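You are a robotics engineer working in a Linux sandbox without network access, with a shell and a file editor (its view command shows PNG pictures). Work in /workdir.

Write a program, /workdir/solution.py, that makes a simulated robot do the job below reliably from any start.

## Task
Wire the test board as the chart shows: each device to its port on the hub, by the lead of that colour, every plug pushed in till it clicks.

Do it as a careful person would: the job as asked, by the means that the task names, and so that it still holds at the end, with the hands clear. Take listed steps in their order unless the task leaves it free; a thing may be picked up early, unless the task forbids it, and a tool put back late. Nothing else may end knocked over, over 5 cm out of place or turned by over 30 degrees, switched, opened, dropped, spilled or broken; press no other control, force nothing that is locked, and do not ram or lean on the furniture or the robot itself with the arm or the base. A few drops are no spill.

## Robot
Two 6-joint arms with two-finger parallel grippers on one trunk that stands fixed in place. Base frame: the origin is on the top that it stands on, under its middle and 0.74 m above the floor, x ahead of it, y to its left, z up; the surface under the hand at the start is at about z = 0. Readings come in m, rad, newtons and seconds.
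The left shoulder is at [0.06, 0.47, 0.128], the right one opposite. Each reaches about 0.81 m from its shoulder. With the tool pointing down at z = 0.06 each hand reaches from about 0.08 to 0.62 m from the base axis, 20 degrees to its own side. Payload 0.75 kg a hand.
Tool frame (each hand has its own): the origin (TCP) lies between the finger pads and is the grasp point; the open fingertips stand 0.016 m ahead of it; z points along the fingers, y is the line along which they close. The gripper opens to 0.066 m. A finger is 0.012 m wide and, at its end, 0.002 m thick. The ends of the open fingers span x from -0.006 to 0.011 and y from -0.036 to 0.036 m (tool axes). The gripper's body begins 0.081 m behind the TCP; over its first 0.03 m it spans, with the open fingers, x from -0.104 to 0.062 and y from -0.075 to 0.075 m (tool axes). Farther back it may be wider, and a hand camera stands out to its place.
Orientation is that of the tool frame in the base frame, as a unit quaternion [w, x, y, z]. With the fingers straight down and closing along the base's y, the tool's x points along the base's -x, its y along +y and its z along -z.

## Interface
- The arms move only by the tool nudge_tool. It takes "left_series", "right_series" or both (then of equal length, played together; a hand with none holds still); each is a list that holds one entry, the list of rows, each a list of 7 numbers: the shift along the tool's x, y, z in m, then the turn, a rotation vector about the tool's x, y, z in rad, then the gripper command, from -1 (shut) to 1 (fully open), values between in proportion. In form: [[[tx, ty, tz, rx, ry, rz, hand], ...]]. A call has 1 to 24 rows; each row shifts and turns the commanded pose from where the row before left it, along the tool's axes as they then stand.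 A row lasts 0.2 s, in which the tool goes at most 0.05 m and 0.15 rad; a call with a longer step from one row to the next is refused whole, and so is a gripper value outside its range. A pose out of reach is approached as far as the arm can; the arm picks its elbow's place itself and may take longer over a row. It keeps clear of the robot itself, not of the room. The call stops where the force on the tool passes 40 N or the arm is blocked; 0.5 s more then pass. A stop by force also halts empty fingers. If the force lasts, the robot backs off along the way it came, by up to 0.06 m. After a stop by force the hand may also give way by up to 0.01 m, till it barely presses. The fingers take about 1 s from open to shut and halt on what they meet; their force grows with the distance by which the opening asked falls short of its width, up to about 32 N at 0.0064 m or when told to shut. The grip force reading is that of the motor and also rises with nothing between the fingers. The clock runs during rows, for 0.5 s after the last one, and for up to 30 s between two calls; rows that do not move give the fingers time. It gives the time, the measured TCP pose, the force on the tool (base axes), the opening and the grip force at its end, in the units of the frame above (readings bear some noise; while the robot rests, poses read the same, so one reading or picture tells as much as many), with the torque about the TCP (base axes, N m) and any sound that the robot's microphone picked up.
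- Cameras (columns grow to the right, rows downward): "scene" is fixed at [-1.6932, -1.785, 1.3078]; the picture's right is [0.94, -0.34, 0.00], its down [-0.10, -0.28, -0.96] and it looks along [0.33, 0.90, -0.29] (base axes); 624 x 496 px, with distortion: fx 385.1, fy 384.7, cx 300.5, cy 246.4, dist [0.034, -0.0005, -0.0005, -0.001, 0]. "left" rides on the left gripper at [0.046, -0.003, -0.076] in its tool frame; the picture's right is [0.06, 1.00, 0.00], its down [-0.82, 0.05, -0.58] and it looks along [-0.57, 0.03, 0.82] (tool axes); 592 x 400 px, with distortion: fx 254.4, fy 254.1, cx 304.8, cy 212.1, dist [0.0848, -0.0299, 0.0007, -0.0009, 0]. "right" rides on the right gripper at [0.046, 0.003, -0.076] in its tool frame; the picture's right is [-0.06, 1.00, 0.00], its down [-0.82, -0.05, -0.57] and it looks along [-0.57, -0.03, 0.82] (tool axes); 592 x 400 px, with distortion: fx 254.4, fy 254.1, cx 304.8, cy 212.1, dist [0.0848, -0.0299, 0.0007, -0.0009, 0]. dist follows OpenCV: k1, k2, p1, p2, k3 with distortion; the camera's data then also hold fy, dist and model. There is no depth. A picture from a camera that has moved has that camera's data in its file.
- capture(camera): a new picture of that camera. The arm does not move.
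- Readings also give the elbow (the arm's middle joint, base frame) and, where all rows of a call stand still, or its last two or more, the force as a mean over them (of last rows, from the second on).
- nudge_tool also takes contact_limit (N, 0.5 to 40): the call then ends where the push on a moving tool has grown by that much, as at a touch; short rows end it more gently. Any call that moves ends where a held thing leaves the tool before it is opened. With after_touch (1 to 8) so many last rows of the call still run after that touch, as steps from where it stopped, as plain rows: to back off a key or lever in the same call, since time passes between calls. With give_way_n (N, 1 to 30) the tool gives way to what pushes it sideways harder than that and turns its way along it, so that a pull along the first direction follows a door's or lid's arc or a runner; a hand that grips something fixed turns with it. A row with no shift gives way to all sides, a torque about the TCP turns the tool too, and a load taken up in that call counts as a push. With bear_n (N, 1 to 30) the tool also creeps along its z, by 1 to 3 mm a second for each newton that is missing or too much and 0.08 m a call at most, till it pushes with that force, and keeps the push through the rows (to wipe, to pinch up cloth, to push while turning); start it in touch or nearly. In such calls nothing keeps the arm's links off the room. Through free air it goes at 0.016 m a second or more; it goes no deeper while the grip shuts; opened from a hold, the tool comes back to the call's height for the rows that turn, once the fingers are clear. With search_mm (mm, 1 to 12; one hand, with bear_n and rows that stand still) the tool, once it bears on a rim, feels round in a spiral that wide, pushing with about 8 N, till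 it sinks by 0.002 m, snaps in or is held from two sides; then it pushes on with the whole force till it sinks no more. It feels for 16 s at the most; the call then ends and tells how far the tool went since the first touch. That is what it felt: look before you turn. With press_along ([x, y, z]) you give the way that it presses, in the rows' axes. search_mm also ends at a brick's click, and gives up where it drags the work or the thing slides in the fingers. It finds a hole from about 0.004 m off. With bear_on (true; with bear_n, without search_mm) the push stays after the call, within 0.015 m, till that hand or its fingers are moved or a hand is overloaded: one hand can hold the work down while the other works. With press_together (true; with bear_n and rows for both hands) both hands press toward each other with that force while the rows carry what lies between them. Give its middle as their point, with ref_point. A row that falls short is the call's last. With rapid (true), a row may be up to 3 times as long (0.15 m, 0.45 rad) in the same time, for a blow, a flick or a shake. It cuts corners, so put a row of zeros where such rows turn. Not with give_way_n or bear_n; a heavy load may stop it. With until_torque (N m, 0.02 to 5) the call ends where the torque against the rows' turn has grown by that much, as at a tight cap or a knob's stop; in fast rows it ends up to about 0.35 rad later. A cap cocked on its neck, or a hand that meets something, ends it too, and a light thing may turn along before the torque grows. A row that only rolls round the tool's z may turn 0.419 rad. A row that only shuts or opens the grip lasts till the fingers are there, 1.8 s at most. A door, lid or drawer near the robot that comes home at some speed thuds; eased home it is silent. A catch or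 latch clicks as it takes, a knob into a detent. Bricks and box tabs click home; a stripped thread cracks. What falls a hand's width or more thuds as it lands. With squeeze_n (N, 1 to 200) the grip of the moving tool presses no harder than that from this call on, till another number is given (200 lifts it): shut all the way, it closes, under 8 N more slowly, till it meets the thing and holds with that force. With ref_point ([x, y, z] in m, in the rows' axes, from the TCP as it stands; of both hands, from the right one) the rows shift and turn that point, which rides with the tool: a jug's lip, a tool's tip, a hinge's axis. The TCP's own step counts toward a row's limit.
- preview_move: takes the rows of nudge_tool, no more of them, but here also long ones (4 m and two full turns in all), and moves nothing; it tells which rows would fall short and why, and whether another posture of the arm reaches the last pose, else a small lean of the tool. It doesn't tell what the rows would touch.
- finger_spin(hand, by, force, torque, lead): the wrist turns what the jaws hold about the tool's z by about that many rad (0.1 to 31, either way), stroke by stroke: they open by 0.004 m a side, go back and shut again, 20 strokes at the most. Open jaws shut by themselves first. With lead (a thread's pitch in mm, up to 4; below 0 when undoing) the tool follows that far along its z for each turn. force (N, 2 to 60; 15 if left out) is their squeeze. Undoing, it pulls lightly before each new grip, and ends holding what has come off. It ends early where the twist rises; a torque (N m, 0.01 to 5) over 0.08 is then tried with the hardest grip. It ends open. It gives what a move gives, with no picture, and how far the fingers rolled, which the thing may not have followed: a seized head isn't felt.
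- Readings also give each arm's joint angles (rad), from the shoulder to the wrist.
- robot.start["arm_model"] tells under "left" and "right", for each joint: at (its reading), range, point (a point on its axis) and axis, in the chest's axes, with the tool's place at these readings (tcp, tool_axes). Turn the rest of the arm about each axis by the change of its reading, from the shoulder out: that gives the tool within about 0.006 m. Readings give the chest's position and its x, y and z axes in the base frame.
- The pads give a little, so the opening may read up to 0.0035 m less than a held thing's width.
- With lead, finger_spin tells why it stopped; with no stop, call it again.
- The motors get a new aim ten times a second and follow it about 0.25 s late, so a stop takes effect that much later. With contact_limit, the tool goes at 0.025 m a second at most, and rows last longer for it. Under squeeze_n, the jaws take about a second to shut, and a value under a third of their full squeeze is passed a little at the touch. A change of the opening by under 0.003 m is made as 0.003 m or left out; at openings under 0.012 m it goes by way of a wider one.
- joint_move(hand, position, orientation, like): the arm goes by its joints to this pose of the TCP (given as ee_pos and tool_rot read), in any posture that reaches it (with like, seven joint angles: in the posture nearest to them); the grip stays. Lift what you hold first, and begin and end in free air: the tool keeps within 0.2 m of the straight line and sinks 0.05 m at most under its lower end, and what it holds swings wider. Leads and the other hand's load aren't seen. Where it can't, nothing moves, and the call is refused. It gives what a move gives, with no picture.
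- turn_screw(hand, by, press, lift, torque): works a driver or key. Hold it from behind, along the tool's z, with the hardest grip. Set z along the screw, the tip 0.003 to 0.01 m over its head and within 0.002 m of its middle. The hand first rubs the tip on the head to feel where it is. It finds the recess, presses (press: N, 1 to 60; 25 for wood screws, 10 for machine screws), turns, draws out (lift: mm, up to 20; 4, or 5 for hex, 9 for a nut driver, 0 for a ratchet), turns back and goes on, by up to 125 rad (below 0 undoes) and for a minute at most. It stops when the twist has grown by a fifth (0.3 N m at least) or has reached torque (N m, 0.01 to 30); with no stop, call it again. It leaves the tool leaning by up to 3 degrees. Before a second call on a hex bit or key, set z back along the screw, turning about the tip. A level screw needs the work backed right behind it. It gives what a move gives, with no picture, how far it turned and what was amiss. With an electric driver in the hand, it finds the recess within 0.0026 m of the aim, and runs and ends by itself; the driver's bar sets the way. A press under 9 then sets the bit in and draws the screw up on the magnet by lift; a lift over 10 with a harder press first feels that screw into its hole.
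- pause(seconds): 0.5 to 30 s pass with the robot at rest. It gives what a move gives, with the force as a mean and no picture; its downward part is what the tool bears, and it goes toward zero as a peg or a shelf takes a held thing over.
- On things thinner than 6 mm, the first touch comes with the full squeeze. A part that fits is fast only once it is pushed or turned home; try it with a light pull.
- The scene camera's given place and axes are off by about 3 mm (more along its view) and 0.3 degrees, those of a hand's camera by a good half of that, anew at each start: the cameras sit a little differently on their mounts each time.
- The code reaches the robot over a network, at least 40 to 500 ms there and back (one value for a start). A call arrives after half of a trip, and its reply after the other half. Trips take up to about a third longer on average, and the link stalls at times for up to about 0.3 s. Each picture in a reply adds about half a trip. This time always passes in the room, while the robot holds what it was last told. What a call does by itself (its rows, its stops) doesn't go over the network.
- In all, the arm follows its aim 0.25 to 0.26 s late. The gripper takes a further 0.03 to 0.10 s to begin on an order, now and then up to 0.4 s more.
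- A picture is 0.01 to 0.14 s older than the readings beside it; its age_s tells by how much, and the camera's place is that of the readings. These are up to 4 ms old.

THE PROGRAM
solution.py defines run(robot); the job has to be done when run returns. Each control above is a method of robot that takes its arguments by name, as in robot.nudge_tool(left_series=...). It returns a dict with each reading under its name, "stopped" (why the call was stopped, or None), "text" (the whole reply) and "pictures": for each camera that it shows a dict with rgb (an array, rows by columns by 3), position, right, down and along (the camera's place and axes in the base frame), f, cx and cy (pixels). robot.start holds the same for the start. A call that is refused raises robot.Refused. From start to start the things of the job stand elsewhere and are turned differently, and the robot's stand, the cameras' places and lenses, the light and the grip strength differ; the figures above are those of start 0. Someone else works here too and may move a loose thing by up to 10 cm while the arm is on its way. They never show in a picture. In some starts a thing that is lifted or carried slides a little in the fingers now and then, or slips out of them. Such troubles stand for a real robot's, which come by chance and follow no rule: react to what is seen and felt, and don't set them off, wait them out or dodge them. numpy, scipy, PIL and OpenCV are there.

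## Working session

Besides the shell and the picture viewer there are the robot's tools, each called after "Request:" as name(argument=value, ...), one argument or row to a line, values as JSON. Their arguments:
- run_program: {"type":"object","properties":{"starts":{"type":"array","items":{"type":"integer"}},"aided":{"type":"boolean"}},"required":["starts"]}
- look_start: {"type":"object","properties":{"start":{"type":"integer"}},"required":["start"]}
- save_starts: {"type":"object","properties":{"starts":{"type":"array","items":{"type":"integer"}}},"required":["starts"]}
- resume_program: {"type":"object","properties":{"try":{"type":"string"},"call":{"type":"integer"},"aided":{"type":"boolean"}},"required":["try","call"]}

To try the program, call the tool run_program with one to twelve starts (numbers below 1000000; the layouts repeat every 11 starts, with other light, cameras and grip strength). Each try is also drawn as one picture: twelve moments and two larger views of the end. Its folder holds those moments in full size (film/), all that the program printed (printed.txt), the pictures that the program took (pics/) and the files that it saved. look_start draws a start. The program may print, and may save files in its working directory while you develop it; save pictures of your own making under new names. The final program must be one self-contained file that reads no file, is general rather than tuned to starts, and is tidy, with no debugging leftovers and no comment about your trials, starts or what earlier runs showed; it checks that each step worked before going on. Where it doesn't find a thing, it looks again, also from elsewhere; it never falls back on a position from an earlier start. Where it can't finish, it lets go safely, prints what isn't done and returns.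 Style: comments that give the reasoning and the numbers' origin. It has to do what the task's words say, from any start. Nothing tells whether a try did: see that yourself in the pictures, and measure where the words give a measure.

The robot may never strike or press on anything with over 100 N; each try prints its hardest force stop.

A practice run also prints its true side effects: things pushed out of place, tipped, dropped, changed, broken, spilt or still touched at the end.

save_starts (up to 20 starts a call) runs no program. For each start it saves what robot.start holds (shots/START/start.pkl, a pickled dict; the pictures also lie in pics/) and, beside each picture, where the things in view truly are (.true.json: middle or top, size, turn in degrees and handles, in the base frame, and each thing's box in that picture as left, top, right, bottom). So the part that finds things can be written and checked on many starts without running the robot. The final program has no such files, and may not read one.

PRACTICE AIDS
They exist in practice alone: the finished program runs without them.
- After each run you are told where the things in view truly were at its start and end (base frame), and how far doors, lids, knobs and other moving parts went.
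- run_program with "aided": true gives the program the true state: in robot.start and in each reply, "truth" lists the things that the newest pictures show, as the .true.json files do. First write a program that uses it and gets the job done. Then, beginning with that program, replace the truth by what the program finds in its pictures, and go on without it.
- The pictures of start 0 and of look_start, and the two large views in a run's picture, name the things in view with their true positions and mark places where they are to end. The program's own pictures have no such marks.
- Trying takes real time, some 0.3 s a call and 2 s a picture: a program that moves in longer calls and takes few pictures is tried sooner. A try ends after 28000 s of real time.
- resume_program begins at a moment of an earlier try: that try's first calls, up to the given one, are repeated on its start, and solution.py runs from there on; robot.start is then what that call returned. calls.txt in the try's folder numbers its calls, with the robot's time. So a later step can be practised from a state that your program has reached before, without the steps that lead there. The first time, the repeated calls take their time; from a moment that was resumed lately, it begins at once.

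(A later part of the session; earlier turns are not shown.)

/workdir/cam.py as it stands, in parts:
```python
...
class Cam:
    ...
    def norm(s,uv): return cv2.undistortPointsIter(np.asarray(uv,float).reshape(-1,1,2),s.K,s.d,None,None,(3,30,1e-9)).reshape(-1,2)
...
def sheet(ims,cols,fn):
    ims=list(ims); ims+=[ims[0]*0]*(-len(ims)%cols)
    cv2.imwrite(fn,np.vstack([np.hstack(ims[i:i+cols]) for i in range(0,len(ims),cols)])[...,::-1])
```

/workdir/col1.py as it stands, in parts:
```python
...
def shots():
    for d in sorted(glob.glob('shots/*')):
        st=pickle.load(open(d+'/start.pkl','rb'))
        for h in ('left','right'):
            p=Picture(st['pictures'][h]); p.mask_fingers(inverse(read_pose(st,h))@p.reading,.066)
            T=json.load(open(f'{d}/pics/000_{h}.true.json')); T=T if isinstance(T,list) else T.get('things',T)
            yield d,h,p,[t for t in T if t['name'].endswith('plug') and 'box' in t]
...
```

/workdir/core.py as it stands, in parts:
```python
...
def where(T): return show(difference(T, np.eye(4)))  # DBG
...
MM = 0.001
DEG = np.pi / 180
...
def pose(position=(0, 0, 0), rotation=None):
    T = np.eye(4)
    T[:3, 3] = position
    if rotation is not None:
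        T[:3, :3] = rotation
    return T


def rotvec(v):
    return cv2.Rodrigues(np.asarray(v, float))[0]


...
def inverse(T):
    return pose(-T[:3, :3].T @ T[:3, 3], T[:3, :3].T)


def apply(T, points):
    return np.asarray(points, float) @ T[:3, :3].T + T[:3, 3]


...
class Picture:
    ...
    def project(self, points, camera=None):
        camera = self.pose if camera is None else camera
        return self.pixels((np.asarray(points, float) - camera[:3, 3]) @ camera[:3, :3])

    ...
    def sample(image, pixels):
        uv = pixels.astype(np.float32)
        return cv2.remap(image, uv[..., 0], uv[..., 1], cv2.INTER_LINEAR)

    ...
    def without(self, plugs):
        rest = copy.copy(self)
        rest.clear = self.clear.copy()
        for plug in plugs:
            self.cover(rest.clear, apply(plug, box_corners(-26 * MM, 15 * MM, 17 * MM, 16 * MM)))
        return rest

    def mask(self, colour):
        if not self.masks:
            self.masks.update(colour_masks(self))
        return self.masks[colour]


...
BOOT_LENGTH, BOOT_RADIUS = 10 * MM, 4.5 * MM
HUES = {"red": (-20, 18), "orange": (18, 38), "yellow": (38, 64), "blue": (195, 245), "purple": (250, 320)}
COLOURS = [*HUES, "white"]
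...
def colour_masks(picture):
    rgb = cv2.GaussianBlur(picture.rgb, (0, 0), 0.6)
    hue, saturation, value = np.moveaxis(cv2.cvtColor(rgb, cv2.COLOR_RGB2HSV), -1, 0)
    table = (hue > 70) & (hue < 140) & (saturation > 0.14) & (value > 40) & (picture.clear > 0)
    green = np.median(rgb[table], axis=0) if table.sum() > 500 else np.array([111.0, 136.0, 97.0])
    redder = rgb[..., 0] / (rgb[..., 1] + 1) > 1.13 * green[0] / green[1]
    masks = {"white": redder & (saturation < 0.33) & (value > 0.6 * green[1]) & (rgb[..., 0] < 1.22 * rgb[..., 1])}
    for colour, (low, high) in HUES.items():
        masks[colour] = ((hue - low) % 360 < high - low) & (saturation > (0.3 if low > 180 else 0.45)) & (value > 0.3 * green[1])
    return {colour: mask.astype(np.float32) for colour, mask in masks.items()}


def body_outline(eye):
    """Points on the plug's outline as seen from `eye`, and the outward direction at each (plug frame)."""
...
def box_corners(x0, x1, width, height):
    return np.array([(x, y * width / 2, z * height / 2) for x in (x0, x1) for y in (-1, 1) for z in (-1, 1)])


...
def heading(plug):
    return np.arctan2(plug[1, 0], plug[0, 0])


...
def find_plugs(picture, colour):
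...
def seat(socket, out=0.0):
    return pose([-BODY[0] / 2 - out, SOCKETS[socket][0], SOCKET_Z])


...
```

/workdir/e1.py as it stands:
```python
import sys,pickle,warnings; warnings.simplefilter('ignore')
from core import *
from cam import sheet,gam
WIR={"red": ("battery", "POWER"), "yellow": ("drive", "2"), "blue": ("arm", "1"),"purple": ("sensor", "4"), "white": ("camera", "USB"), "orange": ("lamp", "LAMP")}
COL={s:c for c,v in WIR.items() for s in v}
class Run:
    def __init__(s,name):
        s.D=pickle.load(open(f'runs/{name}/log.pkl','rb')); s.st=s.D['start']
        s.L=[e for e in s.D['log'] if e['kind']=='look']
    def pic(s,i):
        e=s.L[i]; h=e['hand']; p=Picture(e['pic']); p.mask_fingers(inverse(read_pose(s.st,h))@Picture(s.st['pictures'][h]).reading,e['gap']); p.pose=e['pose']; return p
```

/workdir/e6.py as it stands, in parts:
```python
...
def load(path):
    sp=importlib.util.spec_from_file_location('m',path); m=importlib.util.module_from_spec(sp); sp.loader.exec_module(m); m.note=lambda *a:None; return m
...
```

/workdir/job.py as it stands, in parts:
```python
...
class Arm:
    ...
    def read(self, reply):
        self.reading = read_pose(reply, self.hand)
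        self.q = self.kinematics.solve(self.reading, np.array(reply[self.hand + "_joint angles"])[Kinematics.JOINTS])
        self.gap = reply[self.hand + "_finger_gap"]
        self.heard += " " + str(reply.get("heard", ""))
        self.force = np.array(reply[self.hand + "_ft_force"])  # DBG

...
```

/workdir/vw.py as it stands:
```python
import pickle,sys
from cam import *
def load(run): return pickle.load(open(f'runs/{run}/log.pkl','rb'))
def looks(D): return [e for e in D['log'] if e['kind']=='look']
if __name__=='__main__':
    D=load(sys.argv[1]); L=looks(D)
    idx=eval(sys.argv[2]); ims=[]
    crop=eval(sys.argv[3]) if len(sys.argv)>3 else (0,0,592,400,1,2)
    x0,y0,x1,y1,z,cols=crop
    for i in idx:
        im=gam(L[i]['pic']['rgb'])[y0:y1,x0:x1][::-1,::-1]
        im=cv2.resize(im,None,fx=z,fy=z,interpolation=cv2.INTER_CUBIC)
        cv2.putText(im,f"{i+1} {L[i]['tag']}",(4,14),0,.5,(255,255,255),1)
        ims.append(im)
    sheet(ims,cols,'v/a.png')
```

View /workdir/v/a.png

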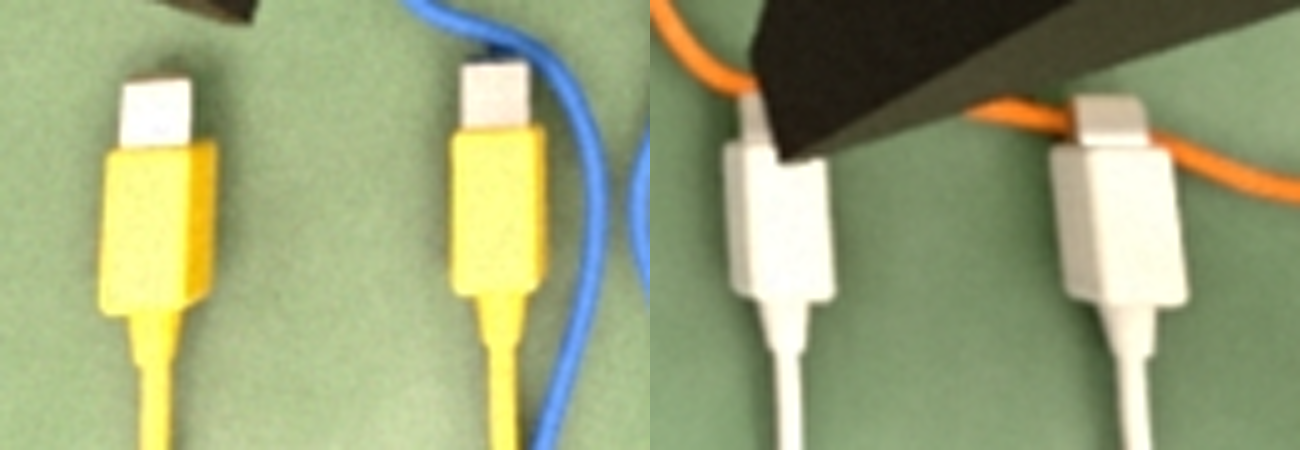

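```bash
cd /workdir && cat > col2.py <<'E'
from col1 import *
im=np.full((520,1000,3),255,np.uint8)
C={'red':(255,0,0),'orange':(255,140,0),'yellow':(170,170,0),'white':(0,0,0)}
def dot(h,s,c,r=1): cv2.circle(im,(int(((h+20)%360)*7),int(510-s*500)),r,c,-1)
for d,h,p,T in shots():
    rgb=cv2.GaussianBlur(p.rgb,(0,0),.6); hsv=cv2.cvtColor(rgb,cv2.COLOR_RGB2HSV)
    for t in T:
        c=t['name'].split()[0]
        if c not in C: continue
        b=t['box']; u,v=int((b[0]+b[2])//2),int((b[1]+b[3])//2)
        if not(12<u<580 and 12<v<388) or p.clear[v-10:v+10,u-8:u+8].min()<1: continue
        for du in (-3,0,3):
            for dv in (-4,0,4): dot(*hsv[v+dv,u+du,:2],C[c])
    tab=(p.clear>0); vs,us=np.nonzero(tab); k=np.random.choice(len(us),30)
    for v,u in zip(vs[k],us[k]):
        if 60<hsv[v,u,0]<120: dot(*hsv[v,u,:2],(0,200,0))
for h in range(-20,121,10): cv2.line(im,((h+20)*7,0),((h+20)*7,520),(200,200,200),1); cv2.putText(im,str(h),((h+20)*7,12),0,.4,(0,0,0))
for s in np.arange(0,1.01,.1): cv2.line(im,(0,int(510-s*500)),(1000,int(510-s*500)),(200,200,200),1); cv2.putText(im,f'{s:.1f}',(0,int(510-s*500)),0,.4,(0,0,0))
cv2.imwrite('v/a.png',im[...,::-1])
E
python3 col2.py
```

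```text
(no output)
```

View /workdir/v/a.png

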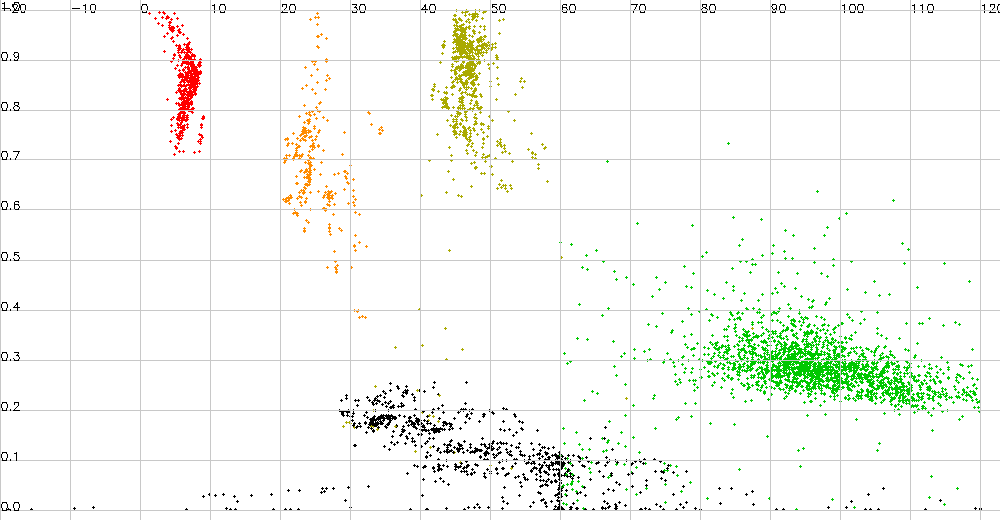

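```bash
cd /workdir && grep -h -B1 -A1 SLID runs/01[234]_start*/notes.txt | cut -c1-200 | head -60; grep -c SLID runs/01[234]_start*/notes.txt
```

```text
36    look front [] [-0.2  0.1 -0.1  0.   0.  -0. ]
36    held [-0.5 -0.3  0.   0.3 -2.  -0.3] 0.89 [-0.8 -0.2  1.3  0.1 -5.9 -0.4] 1.0 SLID
36    settled 1 [ 0.4  0.3 -0.1  0.1 -0.  -0.1] [-1.   1.2 -3.6]
--
47    look front ['camera'] [-0.  0.  0.  0. -0. -0.]
47    held [ 1.2 -0.1 -0.7 -0.   0.   0.2] 0.55 [ 3.  -0.1 -2.5  0.1 -7.4  0. ] 0.66 SLID
47    settled 2 [ 0.  -0.4  0.1 -0.2 -0.  -0.1] [ 2.   0.1 -2.1]
--
53    look front ['camera'] [ 0.1 -0.   0.2 -0.  -0.  -0. ]
53    held [ 1.8 -0.1 -0.5  0.1 -0.  -0.2] 0.39 [  5.4  -0.   -1.5   0.1 -18.   -0.4] 0.57 SLID
53    settled 0 [ 0.  -0.1  0.1  0.1 -0.  -0.2] [-5.  -1.2 -0.6]
--
162    look front ['LAMP', 'lamp'] [ 0.3  0.1 -0.   0.  -0.   0.1]
162    held [-0.7 -0.6  1.8 -1.1 -0.2  0.2] 0.71 [ -0.1  -0.7   4.8   0.2 -11.9  -0.7] 0.88 SLID
162    settled 3 [ 1.8 -2.1  0.9 -0.2 -0.2 -0.5] [1.1 0.5 0.4]
--
217    look front ['sensor'] [ 0.  0.  0.  0. -0.  0.]
217    held [-1.7 -0.3  0.5  0.3 -0.1  0.1] 0.57 [-3.1 -0.4  2.9  0.3 -2.6  0. ] 0.68 SLID
217    settled 0 [-0.6 -0.  -0.2 -0.2  0.2 -0.3] [-4.3 -3.1 -0.2]
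runs/012_start3/notes.txt:0
runs/012_start4/notes.txt:0
runs/012_start6/notes.txt:0
runs/012_start9/notes.txt:0
runs/013_start3/notes.txt:0
runs/013_start4/notes.txt:0
runs/013_start6/notes.txt:0
runs/013_start9/notes.txt:0
runs/014_start0/notes.txt:1
runs/014_start1/notes.txt:0
runs/014_start2/notes.txt:0
runs/014_start3/notes.txt:4
```

```bash
cd /workdir && for r in 0 1 2 3; do echo == $r; grep -h -E "=====|held" runs/014_start$r/notes.txt | cut -c1-130 | awk '/=====/{c=$3" "$4} /held/{print c, $0}' | head -16; done
```

```text
== 0
blue arm 19    held [ 0.  -0.3  0.  -0.4  0.1  0.1] 1.0 [ 0.  -0.3 -0.  -0.4  0.3  0.1] 1.0 
blue 1 22    held [-0.5 -0.1 -0.3 -0.2 -0.6  0.4] 1.0 [-0.5 -0.1 -0.1 -0.2 -1.3  0.4] 1.0 
yellow drive 25    held [-0.4 -0.3  0.2  0.2 -0.  -0.1] 1.0 [-0.6 -0.3  0.5  0.2 -0.6 -0.1] 1.0 
yellow 2 29    held [ 0.2 -0.1  0.   0.3  0.   0. ] 0.98 [ 0.2 -0.1  0.   0.3 -0.1  0. ] 0.98 
red POWER 32    held [ 0.1 -0.1 -0.2  0.4 -0.2 -0.1] 1.0 [ 0.1 -0.1 -0.3  0.4 -0.5 -0.1] 1.0 
red battery 36    held [-0.5 -0.3  0.   0.3 -2.  -0.3] 0.89 [-0.8 -0.2  1.3  0.1 -5.9 -0.4] 1.0 SLID
white USB 39    held [-0.4 -0.5  0.2 -0.2  0.1 -0.2] 1.0 [-0.5 -0.5  0.3 -0.2  0.4 -0.2] 1.0 
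white camera 42    held [-0.3 -0.6  0.4  0.1 -0.1  0.4] 0.68 [ -1.6  -0.3  -3.2  -0.  -20.1  -0.9] 0.71 
purple 4 45    held [-0.5 -0.7  0.5  0.3  0.1  0.5] 0.95 [-0.7 -0.7  1.   0.2 -0.5  0.5] 0.96 
purple sensor 49    held [-0.5 -0.6  0.7 -0.6  0.2  0.5] 0.93 [-0.8 -0.7  1.3 -0.6 -0.2  0.5] 0.95 
orange LAMP 52    held [-0.7 -0.5 -0.4  0.2 -0.1 -0.1] 0.79 [-0.6 -0.5 -0.6  0.2  0.1 -0.1] 0.79 
orange lamp 56    held [ 0.5 -0.4  0.2  0.3  0.3  0.8] 0.68 [ 0.6 -0.4 -0.2  0.3  2.   0.6] 0.7 
== 1
orange LAMP 21    held [-0.9  0.4  0.1 -0.4 -0.3 -0.1] 1.0 [-1.   0.4  0.5 -0.4 -1.3 -0.1] 1.0 
orange lamp 25    held [-0.5 -0.2  0.2 -0.2  0.  -0.5] 0.91 [-0.6 -0.2  0.5 -0.1 -0.2 -0.5] 0.91 
blue 1 28    held [ 0.2 -0.1  0.1 -0.4  0.1  0.4] 0.95 [ 0.2 -0.1  0.1 -0.5  0.1  0.3] 0.95 
blue arm 32    held [-0.7 -0.  -0.2 -0.2  0.4  1. ] 0.96 [-0.6 -0.  -0.7 -0.2  1.7  0.9] 0.98 
purple 4 76    held [-0.2 -0.3  0.5  0.3  0.3  0.3] 0.98 [-0.3 -0.3  0.6  0.4  1.4  0.3] 0.98 
purple sensor 79    held [-0.6 -0.3  0.4 -0.4  0.3  0.8] 0.93 [-0.8 -0.3  0.6 -0.4  1.2  0.7] 0.95 
== 2
blue arm 18    held [-0.6  0.6 -0.6  0.1 -0.7  0.4] 0.77 [-0.8  0.7  0.1 -0.1 -3.1  0.2] 0.79 
blue 1 22    held [-0.4  0.6  0.2 -0.  -0.2  0.4] 1.0 [-0.6  0.7  0.7 -0.  -0.9  0.4] 1.0 
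yellow drive 25    held [ 0.   0.6 -0.1  0.1  0.3  0.2] 0.86 [ 0.1  0.6 -0.7  0.1  3.8  0.2] 0.82 
yellow 2 28    held [ 0.6  0.7 -0.1 -0.3  0.3  0.6] 0.84 [ 0.8  0.7 -1.  -0.2  3.8  0.6] 0.81 
red battery 33    held [-0.2  0.6  0.1 -0.4 -0.2  0.4] 0.89 [-0.4  0.7  0.9 -0.5 -3.2  0.5] 0.91 
red POWER 37    held [-0.3  0.6 -0.7  0.7  0.9 -0.3] 0.96 [ 0.   0.6 -1.9  0.7  4.7 -0.2] 1.0 
purple 4 40    held [-0.3  0.9  0.2 -0.9  0.3 -0.3] 0.73 [-0.5  0.9  1.7 -0.  -8.6  0. ] 0.64 
purple sensor 43    held [-0.6 -0.3  0.1 -0.6  0.2  0.1] 0.79 [-0.7 -0.2  0.1 -0.7  1.1 -0.1] 0.77 
white camera 47 STOPPED stopped in row 7 (right hand): the held thing left the tool; the commanded pose is now the measured one [-107.5 -225.4 
white camera 47 FAILED ('white',) stopped in row 7 (right hand): the held thing left the tool; the commanded pose is now the measured one
white camera 51    held [-0.4 -0.5 -0.3  0.1 -0.   0.6] 0.59 [-0.4 -0.5 -0.6  0.  -1.   0.5] 0.57 
white USB 56    held [-0.8 -0.4 -0.3  0.  -0.  -0.1] 0.91 [-0.9 -0.4 -0.3  0.   0.5 -0.1] 0.93 
orange LAMP 59    held [-0.  -0.5 -0.6 -0.4 -0.1 -0.2] 0.64 [ 0.3 -0.4 -1.5 -0.3  2.1 -0.2] 0.66 
orange lamp 63    held [ 0.8 -0.7  0.1  0.   0.2  0.6] 0.57 [ 0.9 -0.5 -0.4 -0.3  2.4 -0.3] 0.54 
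== 3
blue arm 18    held [-0.5  0.5  0.2 -1.1  0.3  1.3] 0.84 [-0.5  0.5 -0.3 -1.   3.4  1.1] 0.84 
blue 1 21    held [-0.6 -0.3 -0.  -0.3 -0.   0.4] 0.98 [-0.7 -0.3 -0.1 -0.2  0.3  0.5] 0.98 
yellow drive 30    held [-0.   0.2  0.  -0.4  0.3  0.1] 0.96 [ 0.1  0.2 -0.3 -0.5  1.4  0.1] 0.93 
yellow 2 37    held [-0.8 -0.2  0.3  0.2  0.1  0.3] 0.91 [-1.1 -0.2  1.   0.3 -0.4  0.3] 0.91 
red battery 40    held [-0.4  0.2  0.1 -0.4 -0.1  0.3] 0.96 [-0.7  0.2  1.1 -0.4 -3.3  0.4] 0.93 
red POWER 44    held [ 0.4 -0.4 -0.3  0.4  0.   0.3] 0.89 [ 0.7 -0.4 -1.   0.4  1.5  0.3] 0.88 
white camera 47    held [ 1.2 -0.1 -0.7 -0.   0.   0.2] 0.55 [ 3.  -0.1 -2.5  0.1 -7.4  0. ] 0.66 SLID
white camera 49    held [-0.1 -0.   0.1  0.3  0.  -0.1] 0.59 [-0.1 -0.   0.7  0.3  3.6 -0.1] 0.59 
white camera 53    held [ 1.8 -0.1 -0.5  0.1 -0.  -0.2] 0.39 [  5.4  -0.   -1.5   0.1 -18.   -0.4] 0.57 SLID
white camera 55    held [-0.1  0.1 -0.3  0.   0.4 -0.4] 0.7 [-0.6 -0.   1.6 -0.1 20.5  0.3] 0.73 
white camera 59    held [ 1.8 -0.  -0.5  0.2  0.  -0.1] 0.5 [ 4.2  0.  -1.8  0.4 -7.4 -0.1] 0.55 
white USB 62    held [-0.4  0.1 -0.2 -0.1 -0.1  0. ] 1.0 [-0.4  0.1 -0.3 -0.1  0.1  0. ] 1.0 
purple 4 112    held [-0.5 -0.2 -0.  -0.2  0.1  0.9] 0.95 [-0.6 -0.2 -0.2 -0.2  1.6  0.9] 0.95 
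purple sensor 162    held [-0.7 -0.6  1.8 -1.1 -0.2  0.2] 0.71 [ -0.1  -0.7   4.8   0.2 -11.9  -0.7] 0.88 SLID
purple sensor 164    held [ 1.8  0.  -1.1  0.2  0.6  0.4] 0.91 [ 3.8  0.1 -2.  -0.1 -8.6  0.5] 0.93 
purple sensor 168    held [-2.  -0.5  1.  -0.4  0.1  0.6] 0.68 [-1.8 -1.   7.5 -0.5 12.   2.9] 0.56 
```

```bash
cd /workdir && cat > h1.py <<'E'
from e1 import *
ims=[]
for run,i in eval(sys.argv[1]):
    R=Run(run); p=R.pic(i-1); e=R.L[i-1]; z=4; x0,y0,x1,y1=230,110,380,260
    im=cv2.resize(p.rgb.astype(np.uint8)[y0:y1,x0:x1],None,fx=z,fy=z,interpolation=cv2.INTER_CUBIC)
    if e.get('held') is not None:
        P=e['tool']@e['held']; pts,_=body_outline(apply(inverse(P),p.pose[:3,3]))
        for uv in p.project(apply(P,pts)): cv2.circle(im,tuple(np.int32((uv+.5-[x0,y0])*z)),2,(255,0,255),-1)
    im=im[::-1,::-1].copy(); cv2.putText(im,f"{run} {i}",(4,14),0,.5,(0,255,255),1); ims.append(cv2.resize(im,None,fx=.75,fy=.75,interpolation=cv2.INTER_AREA))
sheet(ims,3,'v/a.png')
E
python3 h1.py "[('014_start3',47),('014_start3',53),('014_start3',59),('014_start0',36),('014_start2',63),('014_start0',42)]"
```

```text
(no output)
```

View /workdir/v/a.png

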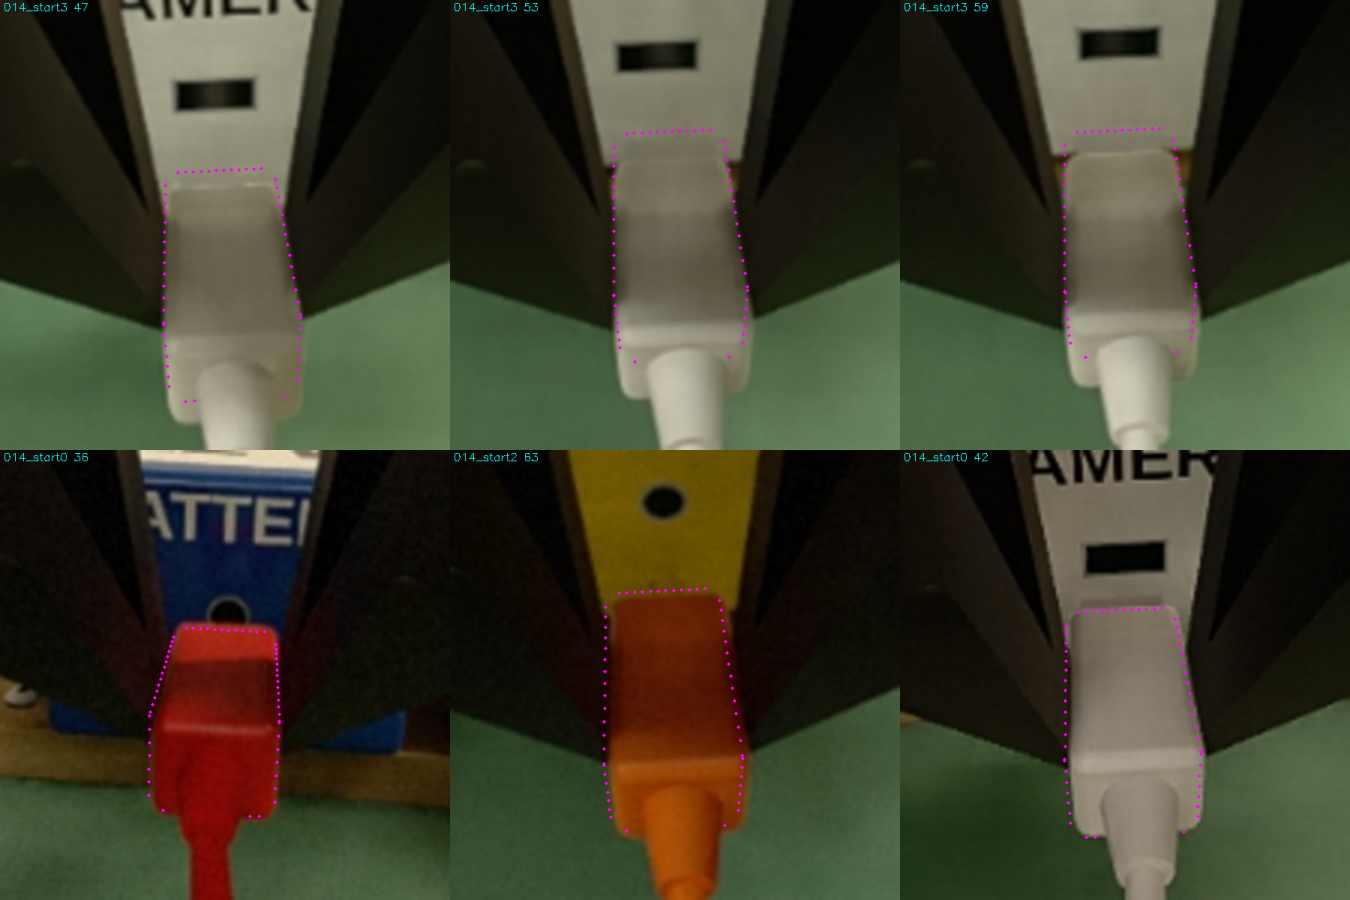

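```bash
cd /workdir && cat tr.py; python3 - <<'E'
from e1 import *
R=Run('014_start3')
for t in R.L[44]['truth']: 
    if 'lead' not in t['name']: print(t)
print([(i,e['tag']) for i,e in enumerate(R.L) if 43<i<62])
E
```

```text
import sys
from vw import *
D=load(sys.argv[1]); L=looks(D)
for i in eval(sys.argv[3]):
    print(i+1,L[i]['tag'],[(np.round(np.array(t['centre'])*1000).astype(int).tolist(),t['yaw'],t.get('tilt'),np.round(np.array(t['size'])*1000).astype(int).tolist()) for t in L[i]['truth'] if t['name']==sys.argv[2]+' plug'])
{'name': 'red plug', 'centre': [0.281, 0.019, 0.04], 'size': [0.015, 0.014, 0.046], 'yaw': -90.0, 'tilt': 90, 'foot_top_z': [0.033, 0.047]}
{'name': 'yellow plug', 'centre': [0.283, 0.152, 0.04], 'size': [0.015, 0.014, 0.05], 'yaw': -89.0, 'tilt': 89, 'foot_top_z': [0.033, 0.048]}
{'name': 'yellow plug', 'centre': [0.283, -0.049, 0.04], 'size': [0.015, 0.014, 0.05], 'yaw': -90.0, 'tilt': 89, 'foot_top_z': [0.033, 0.048]}
{'name': 'blue plug', 'centre': [0.282, 0.081, 0.04], 'size': [0.015, 0.014, 0.05], 'yaw': -87.0, 'tilt': 89, 'foot_top_z': [0.033, 0.048]}
{'name': 'blue plug', 'centre': [0.283, -0.015, 0.04], 'size': [0.015, 0.014, 0.05], 'yaw': -90.0, 'tilt': 90, 'foot_top_z': [0.033, 0.047]}
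{'name': 'purple plug', 'centre': [0.228, -0.123, 0.007], 'size': [0.015, 0.014, 0.05], 'yaw': -111.0, 'tilt': 90, 'foot_top_z': [0.0, 0.014]}
{'name': 'purple plug', 'centre': [0.206, -0.181, 0.007], 'size': [0.015, 0.014, 0.05], 'yaw': -111.0, 'tilt': 90, 'foot_top_z': [0.0, 0.014]}
{'name': 'white plug', 'centre': [0.231, -0.282, 0.007], 'size': [0.015, 0.014, 0.046], 'yaw': -93.0, 'tilt': 90, 'foot_top_z': [0.0, 0.014]}
{'name': 'white plug', 'centre': [0.228, -0.344, 0.007], 'size': [0.015, 0.014, 0.046], 'yaw': -93.0, 'tilt': 90, 'foot_top_z': [0.0, 0.014]}
{'name': 'orange plug', 'centre': [0.072, -0.29, 0.007], 'size': [0.015, 0.014, 0.046], 'yaw': -92.0, 'tilt': 90, 'foot_top_z': [0.0, 0.014]}
[(44, 'view'), (45, 'hover'), (46, 'front'), (47, 'failed'), (48, 'front'), (49, 'failed'), (50, 'view'), (51, 'hover'), (52, 'front'), (53, 'failed'), (54, 'front'), (55, 'failed'), (56, 'view'), (57, 'hover'), (58, 'front'), (59, 'view'), (60, 'hover'), (61, 'front')]
```

```bash
cd /workdir && python3 - <<'E'
from e1 import *
import json
L=pickle.load(open('layouts.pkl','rb')); print(type(L), L.keys() if isinstance(L,dict) else len(L)); print(str(L[0])[:800])
T=json.load(open('shots/100/pics/000_scene.true.json'))['things']
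for t in T:
    if 'plug' not in t['name'] and 'lead' not in t['name']: print({k:v for k,v in t.items() if k!='box'})
E
cat lay.py | head -30
```

```text
<class 'dict'> dict_keys([0, 1, 2, 3, 4, 5, 6, 7, 8, 9, 10])
{('red', 30, 36): {'name': 'red plug', 'centre': [0.302, 0.359, 0.007], 'size': [0.015, 0.014, 0.046], 'yaw': -91.0, 'tilt': 90, 'foot_top_z': [0.0, 0.014]}, ('red', 30, 30): {'name': 'red plug', 'centre': [0.3, 0.297, 0.007], 'size': [0.015, 0.014, 0.046], 'yaw': -91.0, 'tilt': 90, 'foot_top_z': [0.0, 0.014]}, ('blue', 30, 17): {'name': 'blue plug', 'centre': [0.3, 0.17, 0.007], 'size': [0.015, 0.014, 0.05], 'yaw': -97.0, 'tilt': 90, 'foot_top_z': [0.0, 0.014]}, ('blue', 29, 11): {'name': 'blue plug', 'centre': [0.292, 0.108, 0.007], 'size': [0.015, 0.014, 0.05], 'yaw': -97.0, 'tilt': 90, 'foot_top_z': [0.0, 0.014]}, ('purple', 22, -4): {'name': 'purple plug', 'centre': [0.219, -0.042, 0.007], 'size': [0.015, 0.014, 0.05], 'yaw': -116.0, 'tilt': 90, 'foot_top_z': [0.0, 0.014]}, ('purple',
{'name': 'wiring chart', 'centre': [0.515, -0.134, 0.133], 'size': [0.42, 0.193, 0.265], 'yaw': -91.0, 'tilt': 0, 'foot_top_z': [0.0, 0.265]}
import pickle,numpy as np
out={}
for s in range(11,22):
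    D=pickle.load(open(f'runs/006_start{s}/log.pkl','rb'))
    L=D['log'] if isinstance(D,dict) else D
    if s==11: print(L[0].keys())
    P={};names=set()
    for e in L:
        tr=e.get('truth') or (e.get('last') or {}).get('truth') or []
        for t in tr:
            names.add(t['name'])
            if t['name'].endswith('plug'): P[(t['name'][:-5],round(t['centre'][0]/.01),round(t['centre'][1]/.01))]=t
            elif 'lead' not in t['name']: P[(t['name'],0,0)]=t
    if s==11: print(names)
    out[s-11]=P
    seen=[];txt=[]
    for k,t in sorted(P.items()):
        c=np.array(t['centre'])
        if any(k[0]==n and np.linalg.norm(c-d)<.015 for n,d in seen): continue
        seen.append((k[0],c)); txt.append(f"{k[0][:4]}({c[0]*1000:.0f},{c[1]*1000:.0f},{t.get('yaw',0):.0f})")
    print(s-11,' '.join(txt))
pickle.dump(out,open('layouts.pkl','wb'))
```

```bash
cd /workdir && cp core.py old/core_015.py && cp job.py old/job_015.py && python3 - <<'E'
s=open('core.py').read()
old=s[s.index('    redder = rgb[..., 0] / (rgb[..., 1] + 1)'):s.index('    return {colour: mask.astype')]
new='''    redder = rgb[..., 0] / (rgb[..., 1] + 1) > 1.13 * green[0] / green[1]
    glare = value > 245
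    hue = hue - glare * np.interp(saturation, [0.4, 0.6], [10, 0])
    masks = {"white": redder & (saturation < np.where(glare, 0.26, 0.33)) & (value > 0.6 * green[1]) & (rgb[..., 0] < 1.22 * rgb[..., 1])}
    for colour, (low, high) in HUES.items():
        strong = saturation > np.where(glare, 0.26, 0.3 if low > 180 else 0.45)
        masks[colour] = ((hue - low) % 360 < high - low) & strong & (value > 0.2 * green[1])
'''
s=s.replace(old,new).replace('"red": (-20, 18), "orange": (18, 38)','"red": (-20, 15), "orange": (15, 38)')
open('core.py','w').write(s)
E
cat > ds.py <<'E'
# builds a data set of pictures with the true plug poses in the board frame
from e1 import *
import glob,os
NO={'red':8,'orange':8,'white':8,'blue':12,'yellow':12,'purple':12}
def truth(e):
    out=[]
    for t in e['truth'] or []:
        if t['name'].endswith(' plug'): out.append((t['name'][:-5],np.array(t['centre']),(t['yaw']+90)*DEG,t['tilt']))
    return out
def build(name):
    R=Run(name); mv=[e for e in R.D['log'] if e['kind']=='move' and e['tool'][2,3]<.03]
    A=np.array([e['tool'][:2,3] for e in mv]); B=np.array([e['reply'][e['hand']+'_ee_pos'][:2] for e in mv])
    off=np.median(B-A,0); pairs=[]
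    idx=[i for i,e in enumerate(R.L) if e['tag'] in('view','hover') and e['truth']][:45]
    for i in idx[:22]:
        p=R.pic(i)
        for c in HUES:
            for P,s in find_plugs(p,c):
                if s<.85: continue
                m=apply(P,[(NO[c]-10)/2*MM,0,0])[:2]; T=[t[1][:2] for t in truth(R.L[i]) if t[0]==c]
                if T: pairs.append((m,min(T,key=lambda t:np.linalg.norm(t-m-off))))
    a,b=np.array(pairs).transpose(1,0,2); w=np.linalg.norm(b-a-np.median(b-a,axis=0),axis=1)<.02
    for tol in (.005,.002,.0015):
        ca,cb=a[w].mean(0),b[w].mean(0); H=(a[w]-ca).T@(b[w]-cb); th=np.arctan2(H[0,1]-H[1,0],H[0,0]+H[1,1]); Rm=rotvec([0,0,th])[:2,:2]; t=cb-Rm@ca
        r=np.linalg.norm(a@Rm.T+t-b,axis=1); w=r<tol
    board=pose([*t,0],rotvec([0,0,th])); print(name,(t/MM).round(1),round(th/DEG,2),w.sum(),len(w),flush=True)
    return [dict(run=name,i=i,tag=R.L[i]['tag'],seated=R.L[i].get('seated',()),plugs=[(c,apply(inverse(board),x),y-th,tl) for c,x,y,tl in truth(R.L[i])]) for i in idx]
if __name__=='__main__':
    for n in sys.argv[1:]: pickle.dump(build(n),open(f'ds_{n}.pkl','wb'))
E
(python3 ds.py 014_start0 014_start1 013_start4 013_start6 & python3 ds.py 014_start2 014_start3 013_start9; wait)
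```

```text
014_start0 [345.6   0.1] 0.04 45 45
014_start2 [395.4  49.9] -0.01 46 47
014_start1 [295.3   0. ] -0.02 54 55
014_start3 [ 295.3 -100. ] 0.0 50 51
013_start4 [495.7 -49.8] 0.03 28 28
013_start9 [445.6   0.2] 0.03 24 24
013_start6 [495.4 -49.6] -0.07 24 24
```

```bash
cd /workdir && cat > ev.py <<'E'
from ds import *
from collections import defaultdict
from multiprocessing import Pool
cols=sys.argv[1].split(',') if len(sys.argv)>1 else COLOURS
def work(f):
    D=pickle.load(open(f,'rb')); R=Run(D[0]['run']); out=[]
    for d in D:
        p=R.pic(d['i']).without([seat(s) for s in d['seated']])
        for c in cols:
            T=[]
            for cc,x,y,tl in d['plugs']:
                if cc!=c or x[2]>.0085 or tl<88: continue
                T.append((x,y))
            vis=[p.sample(p.clear,p.project(apply(pose(x,rotvec([0,0,y])),box_corners(-.03,.03,.02,.016)[None]))).min()>.99 and np.linalg.norm(x-p.pose[:3,3])<.36 for x,y in T]
            F=find_plugs(p,c); hit=set()
            for P,s in F:
                m=apply(P,[(NO[c]-10)/2*MM,0,0]); k=[j for j,(x,y) in enumerate(T) if np.linalg.norm((x-m)[:2])<.012]
                if not k:
                    if not any(cc==c and np.linalg.norm((x-m)[:2])<.025 for cc,x,_,_ in d['plugs']): out.append((c,'false',d['run'],d['i'],where(P)[:3],round(s,2)))
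                    continue
                hit.add(k[0]); x,y=T[k[0]]; e=P[:3,:3].T@(m-x)/MM
                out.append((c,d['tag'],d['run'],d['i'],np.r_[e,((heading(P)-y)/DEG+90)%180-90,s]))
            out+=[(c,'miss',d['run'],d['i'],T[j][0]/MM) for j in range(len(T)) if vis[j] and j not in hit]
    return out
with Pool(2) as P: O=sum(P.map(work,sorted(glob.glob('ds_*.pkl'))),[])
np.set_printoptions(precision=2)
for c in cols:
    for tag in('view','hover'):
        E=np.array([o[4] for o in O if o[:2]==(c,tag)])
        if len(E): print(c,tag,len(E),'mean',E.mean(0),'sd',E.std(0),'max',np.abs(E).max(0)[:4])
np.set_printoptions(precision=0)
for o in O:
    if o[1] in('false','miss') or np.abs(o[4][:3]).max()>2.5: print(*o)
E
time python3 ev.py
```

```text
red view 83 mean [-0.33 -0.27 -0.2   0.15  0.97] sd [0.49 0.52 0.18 0.87 0.07] max [2.15 1.74 0.58 5.01]
red hover 26 mean [-0.32 -0.36 -0.27  0.01  0.98] sd [0.3  0.5  0.2  0.61 0.04] max [0.92 1.35 0.62 1.62]
orange view 53 mean [-0.97  0.02 -0.23 -0.64  0.94] sd [1.06 0.44 0.12 1.4  0.1 ] max [4.23 1.6  0.51 6.47]
orange hover 19 mean [-0.51  0.18 -0.24  0.28  0.98] sd [0.38 0.54 0.23 3.19 0.05] max [ 1.35  1.93  0.76 13.68]
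yellow view 79 mean [-0.13  0.13 -0.18  0.01  0.98] sd [0.36 0.76 0.4  0.99 0.05] max [0.92 5.36 3.05 5.18]
yellow hover 20 mean [-0.12  0.12 -0.2  -0.02  0.99] sd [0.35 0.55 0.27 1.51 0.05] max [0.67 1.1  0.7  6.25]
blue view 56 mean [-0.05  0.12 -0.31  0.07  0.95] sd [0.41 0.45 0.16 1.68 0.08] max [1.07 1.34 0.73 6.01]
blue hover 18 mean [ 0.09 -0.09 -0.42 -0.1   0.97] sd [0.42 0.6  0.24 0.52 0.09] max [0.88 1.27 1.08 0.88]
purple view 74 mean [-0.02  0.21 -0.3  -0.29  0.9 ] sd [0.34 0.6  0.14 1.47 0.12] max [2.13 1.45 0.64 5.87]
purple hover 17 mean [-0.09  0.04 -0.26 -0.67  0.89] sd [0.36 0.75 0.21 1.1  0.14] max [0.93 1.95 0.65 2.83]
white view 41 mean [ 0.84  0.04 -0.12 -0.5   0.89] sd [2.61 0.38 0.15 0.8  0.13] max [7.14 1.09 0.45 4.2 ]
white hover 19 mean [ 0.53 -0.14 -0.07  0.3   0.9 ] sd [1.73 0.74 0.28 1.4  0.11] max [5.06 2.38 0.57 5.72]
yellow false 014_start1 39 [-169.  478.   12.] 0.6
yellow false 014_start1 41 [-166.  486.    7.] 0.55
yellow false 014_start1 43 [-172.  474.   14.] 0.53
yellow view 014_start1 46 [ 0.  5.  3. -5.  1.]
white view 014_start2 9 [ 7.  0. -0. -0.  1.]
white view 014_start2 40 [ 7.  0. -0. -4.  1.]
white view 014_start2 43 [ 7.  1.  0. -1.  1.]
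white miss 014_start2 43 [-122. -155.    7.]
white view 014_start2 45 [ 7.  1.  0. -1.  1.]
white hover 014_start2 46 [5. 1. 0. 0. 1.]
white hover 014_start2 54 [ 4. -0.  0.  1.  1.]
yellow miss 014_start3 28 [-62. 171.   7.]
white view 014_start3 44 [ 6. -0.  0. -1.  1.]
white view 014_start3 50 [ 6. -0.  0. -3.  1.]
white hover 014_start3 51 [ 5. -0.  0. -0.  1.]
white view 014_start3 56 [ 6.  0.  0. -1.  1.]
orange false 014_start3 63 [-226. -253.    7.] 0.91
orange view 014_start3 65 [-3. -1.  0. -0.  1.]
orange view 014_start3 65 [-3. -0. -0. -3.  1.]
orange false 014_start3 66 [-227. -253.    7.] 0.84
orange view 014_start3 66 [-4. -0. -0. -0.  1.]
orange view 014_start3 67 [-4. -0. -0. -0.  1.]
orange view 014_start3 67 [-4.  1. -0. -5.  1.]
orange false 014_start3 68 [-227. -253.    7.] 0.82
orange view 014_start3 68 [-4. -0. -0. -0.  1.]
white false 014_start3 68 [-364.  134.    8.] 0.52
real	1m33.233s
user	2m9.435s
sys	0m29.187s
```

```bash
cd /workdir && cat > h2.py <<'E'
from ds import *
ims=[]; cache={}
for run,i,c,*at in eval(sys.argv[1]):
    R=cache.setdefault(run,None) or Run(run); cache[run]=R; p=R.pic(i); F=find_plugs(p,c)
    if at: F=sorted(F,key=lambda f:np.linalg.norm(f[0][:2,3]/MM-at))[:1]
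    for P,s in F[:1] or [(pose([at[0]*MM,at[1]*MM,.007]),0)]:
        u,v=p.project(P[:3,3]).astype(int); z=4; x0,y0=u-40,v-40
        pad=np.pad(p.rgb,((60,60),(60,60),(0,0))); im=cv2.resize(gam(pad.astype(np.uint8))[y0+60:y0+140,x0+60:x0+140],None,fx=z,fy=z,interpolation=cv2.INTER_CUBIC)
        pts,_=body_outline(apply(inverse(P),p.pose[:3,3]))
        for uv in p.project(apply(P,pts)): cv2.circle(im,tuple(np.int32((uv+.5-[x0,y0])*z)),1,(255,0,255),-1)
        im=im[::-1,::-1].copy(); cv2.putText(im,f"{run} {i} {s:.2f}",(4,14),0,.5,(0,255,255),1); ims.append(im)
sheet(ims,4,'v/a.png')
E
python3 h2.py "[('014_start2',9,'white'),('014_start2',40,'white'),('014_start2',46,'white'),('014_start2',43,'white',-122,-155),('014_start3',44,'white'),('014_start3',51,'white'),('014_start3',66,'orange',-227,-253),('014_start3',67,'orange'),('014_start3',28,'yellow',-62,171),('014_start1',46,'yellow'),('014_start1',39,'yellow',-169,478),('014_start3',68,'white',-364,134)]"
```

```text
(no output)
```

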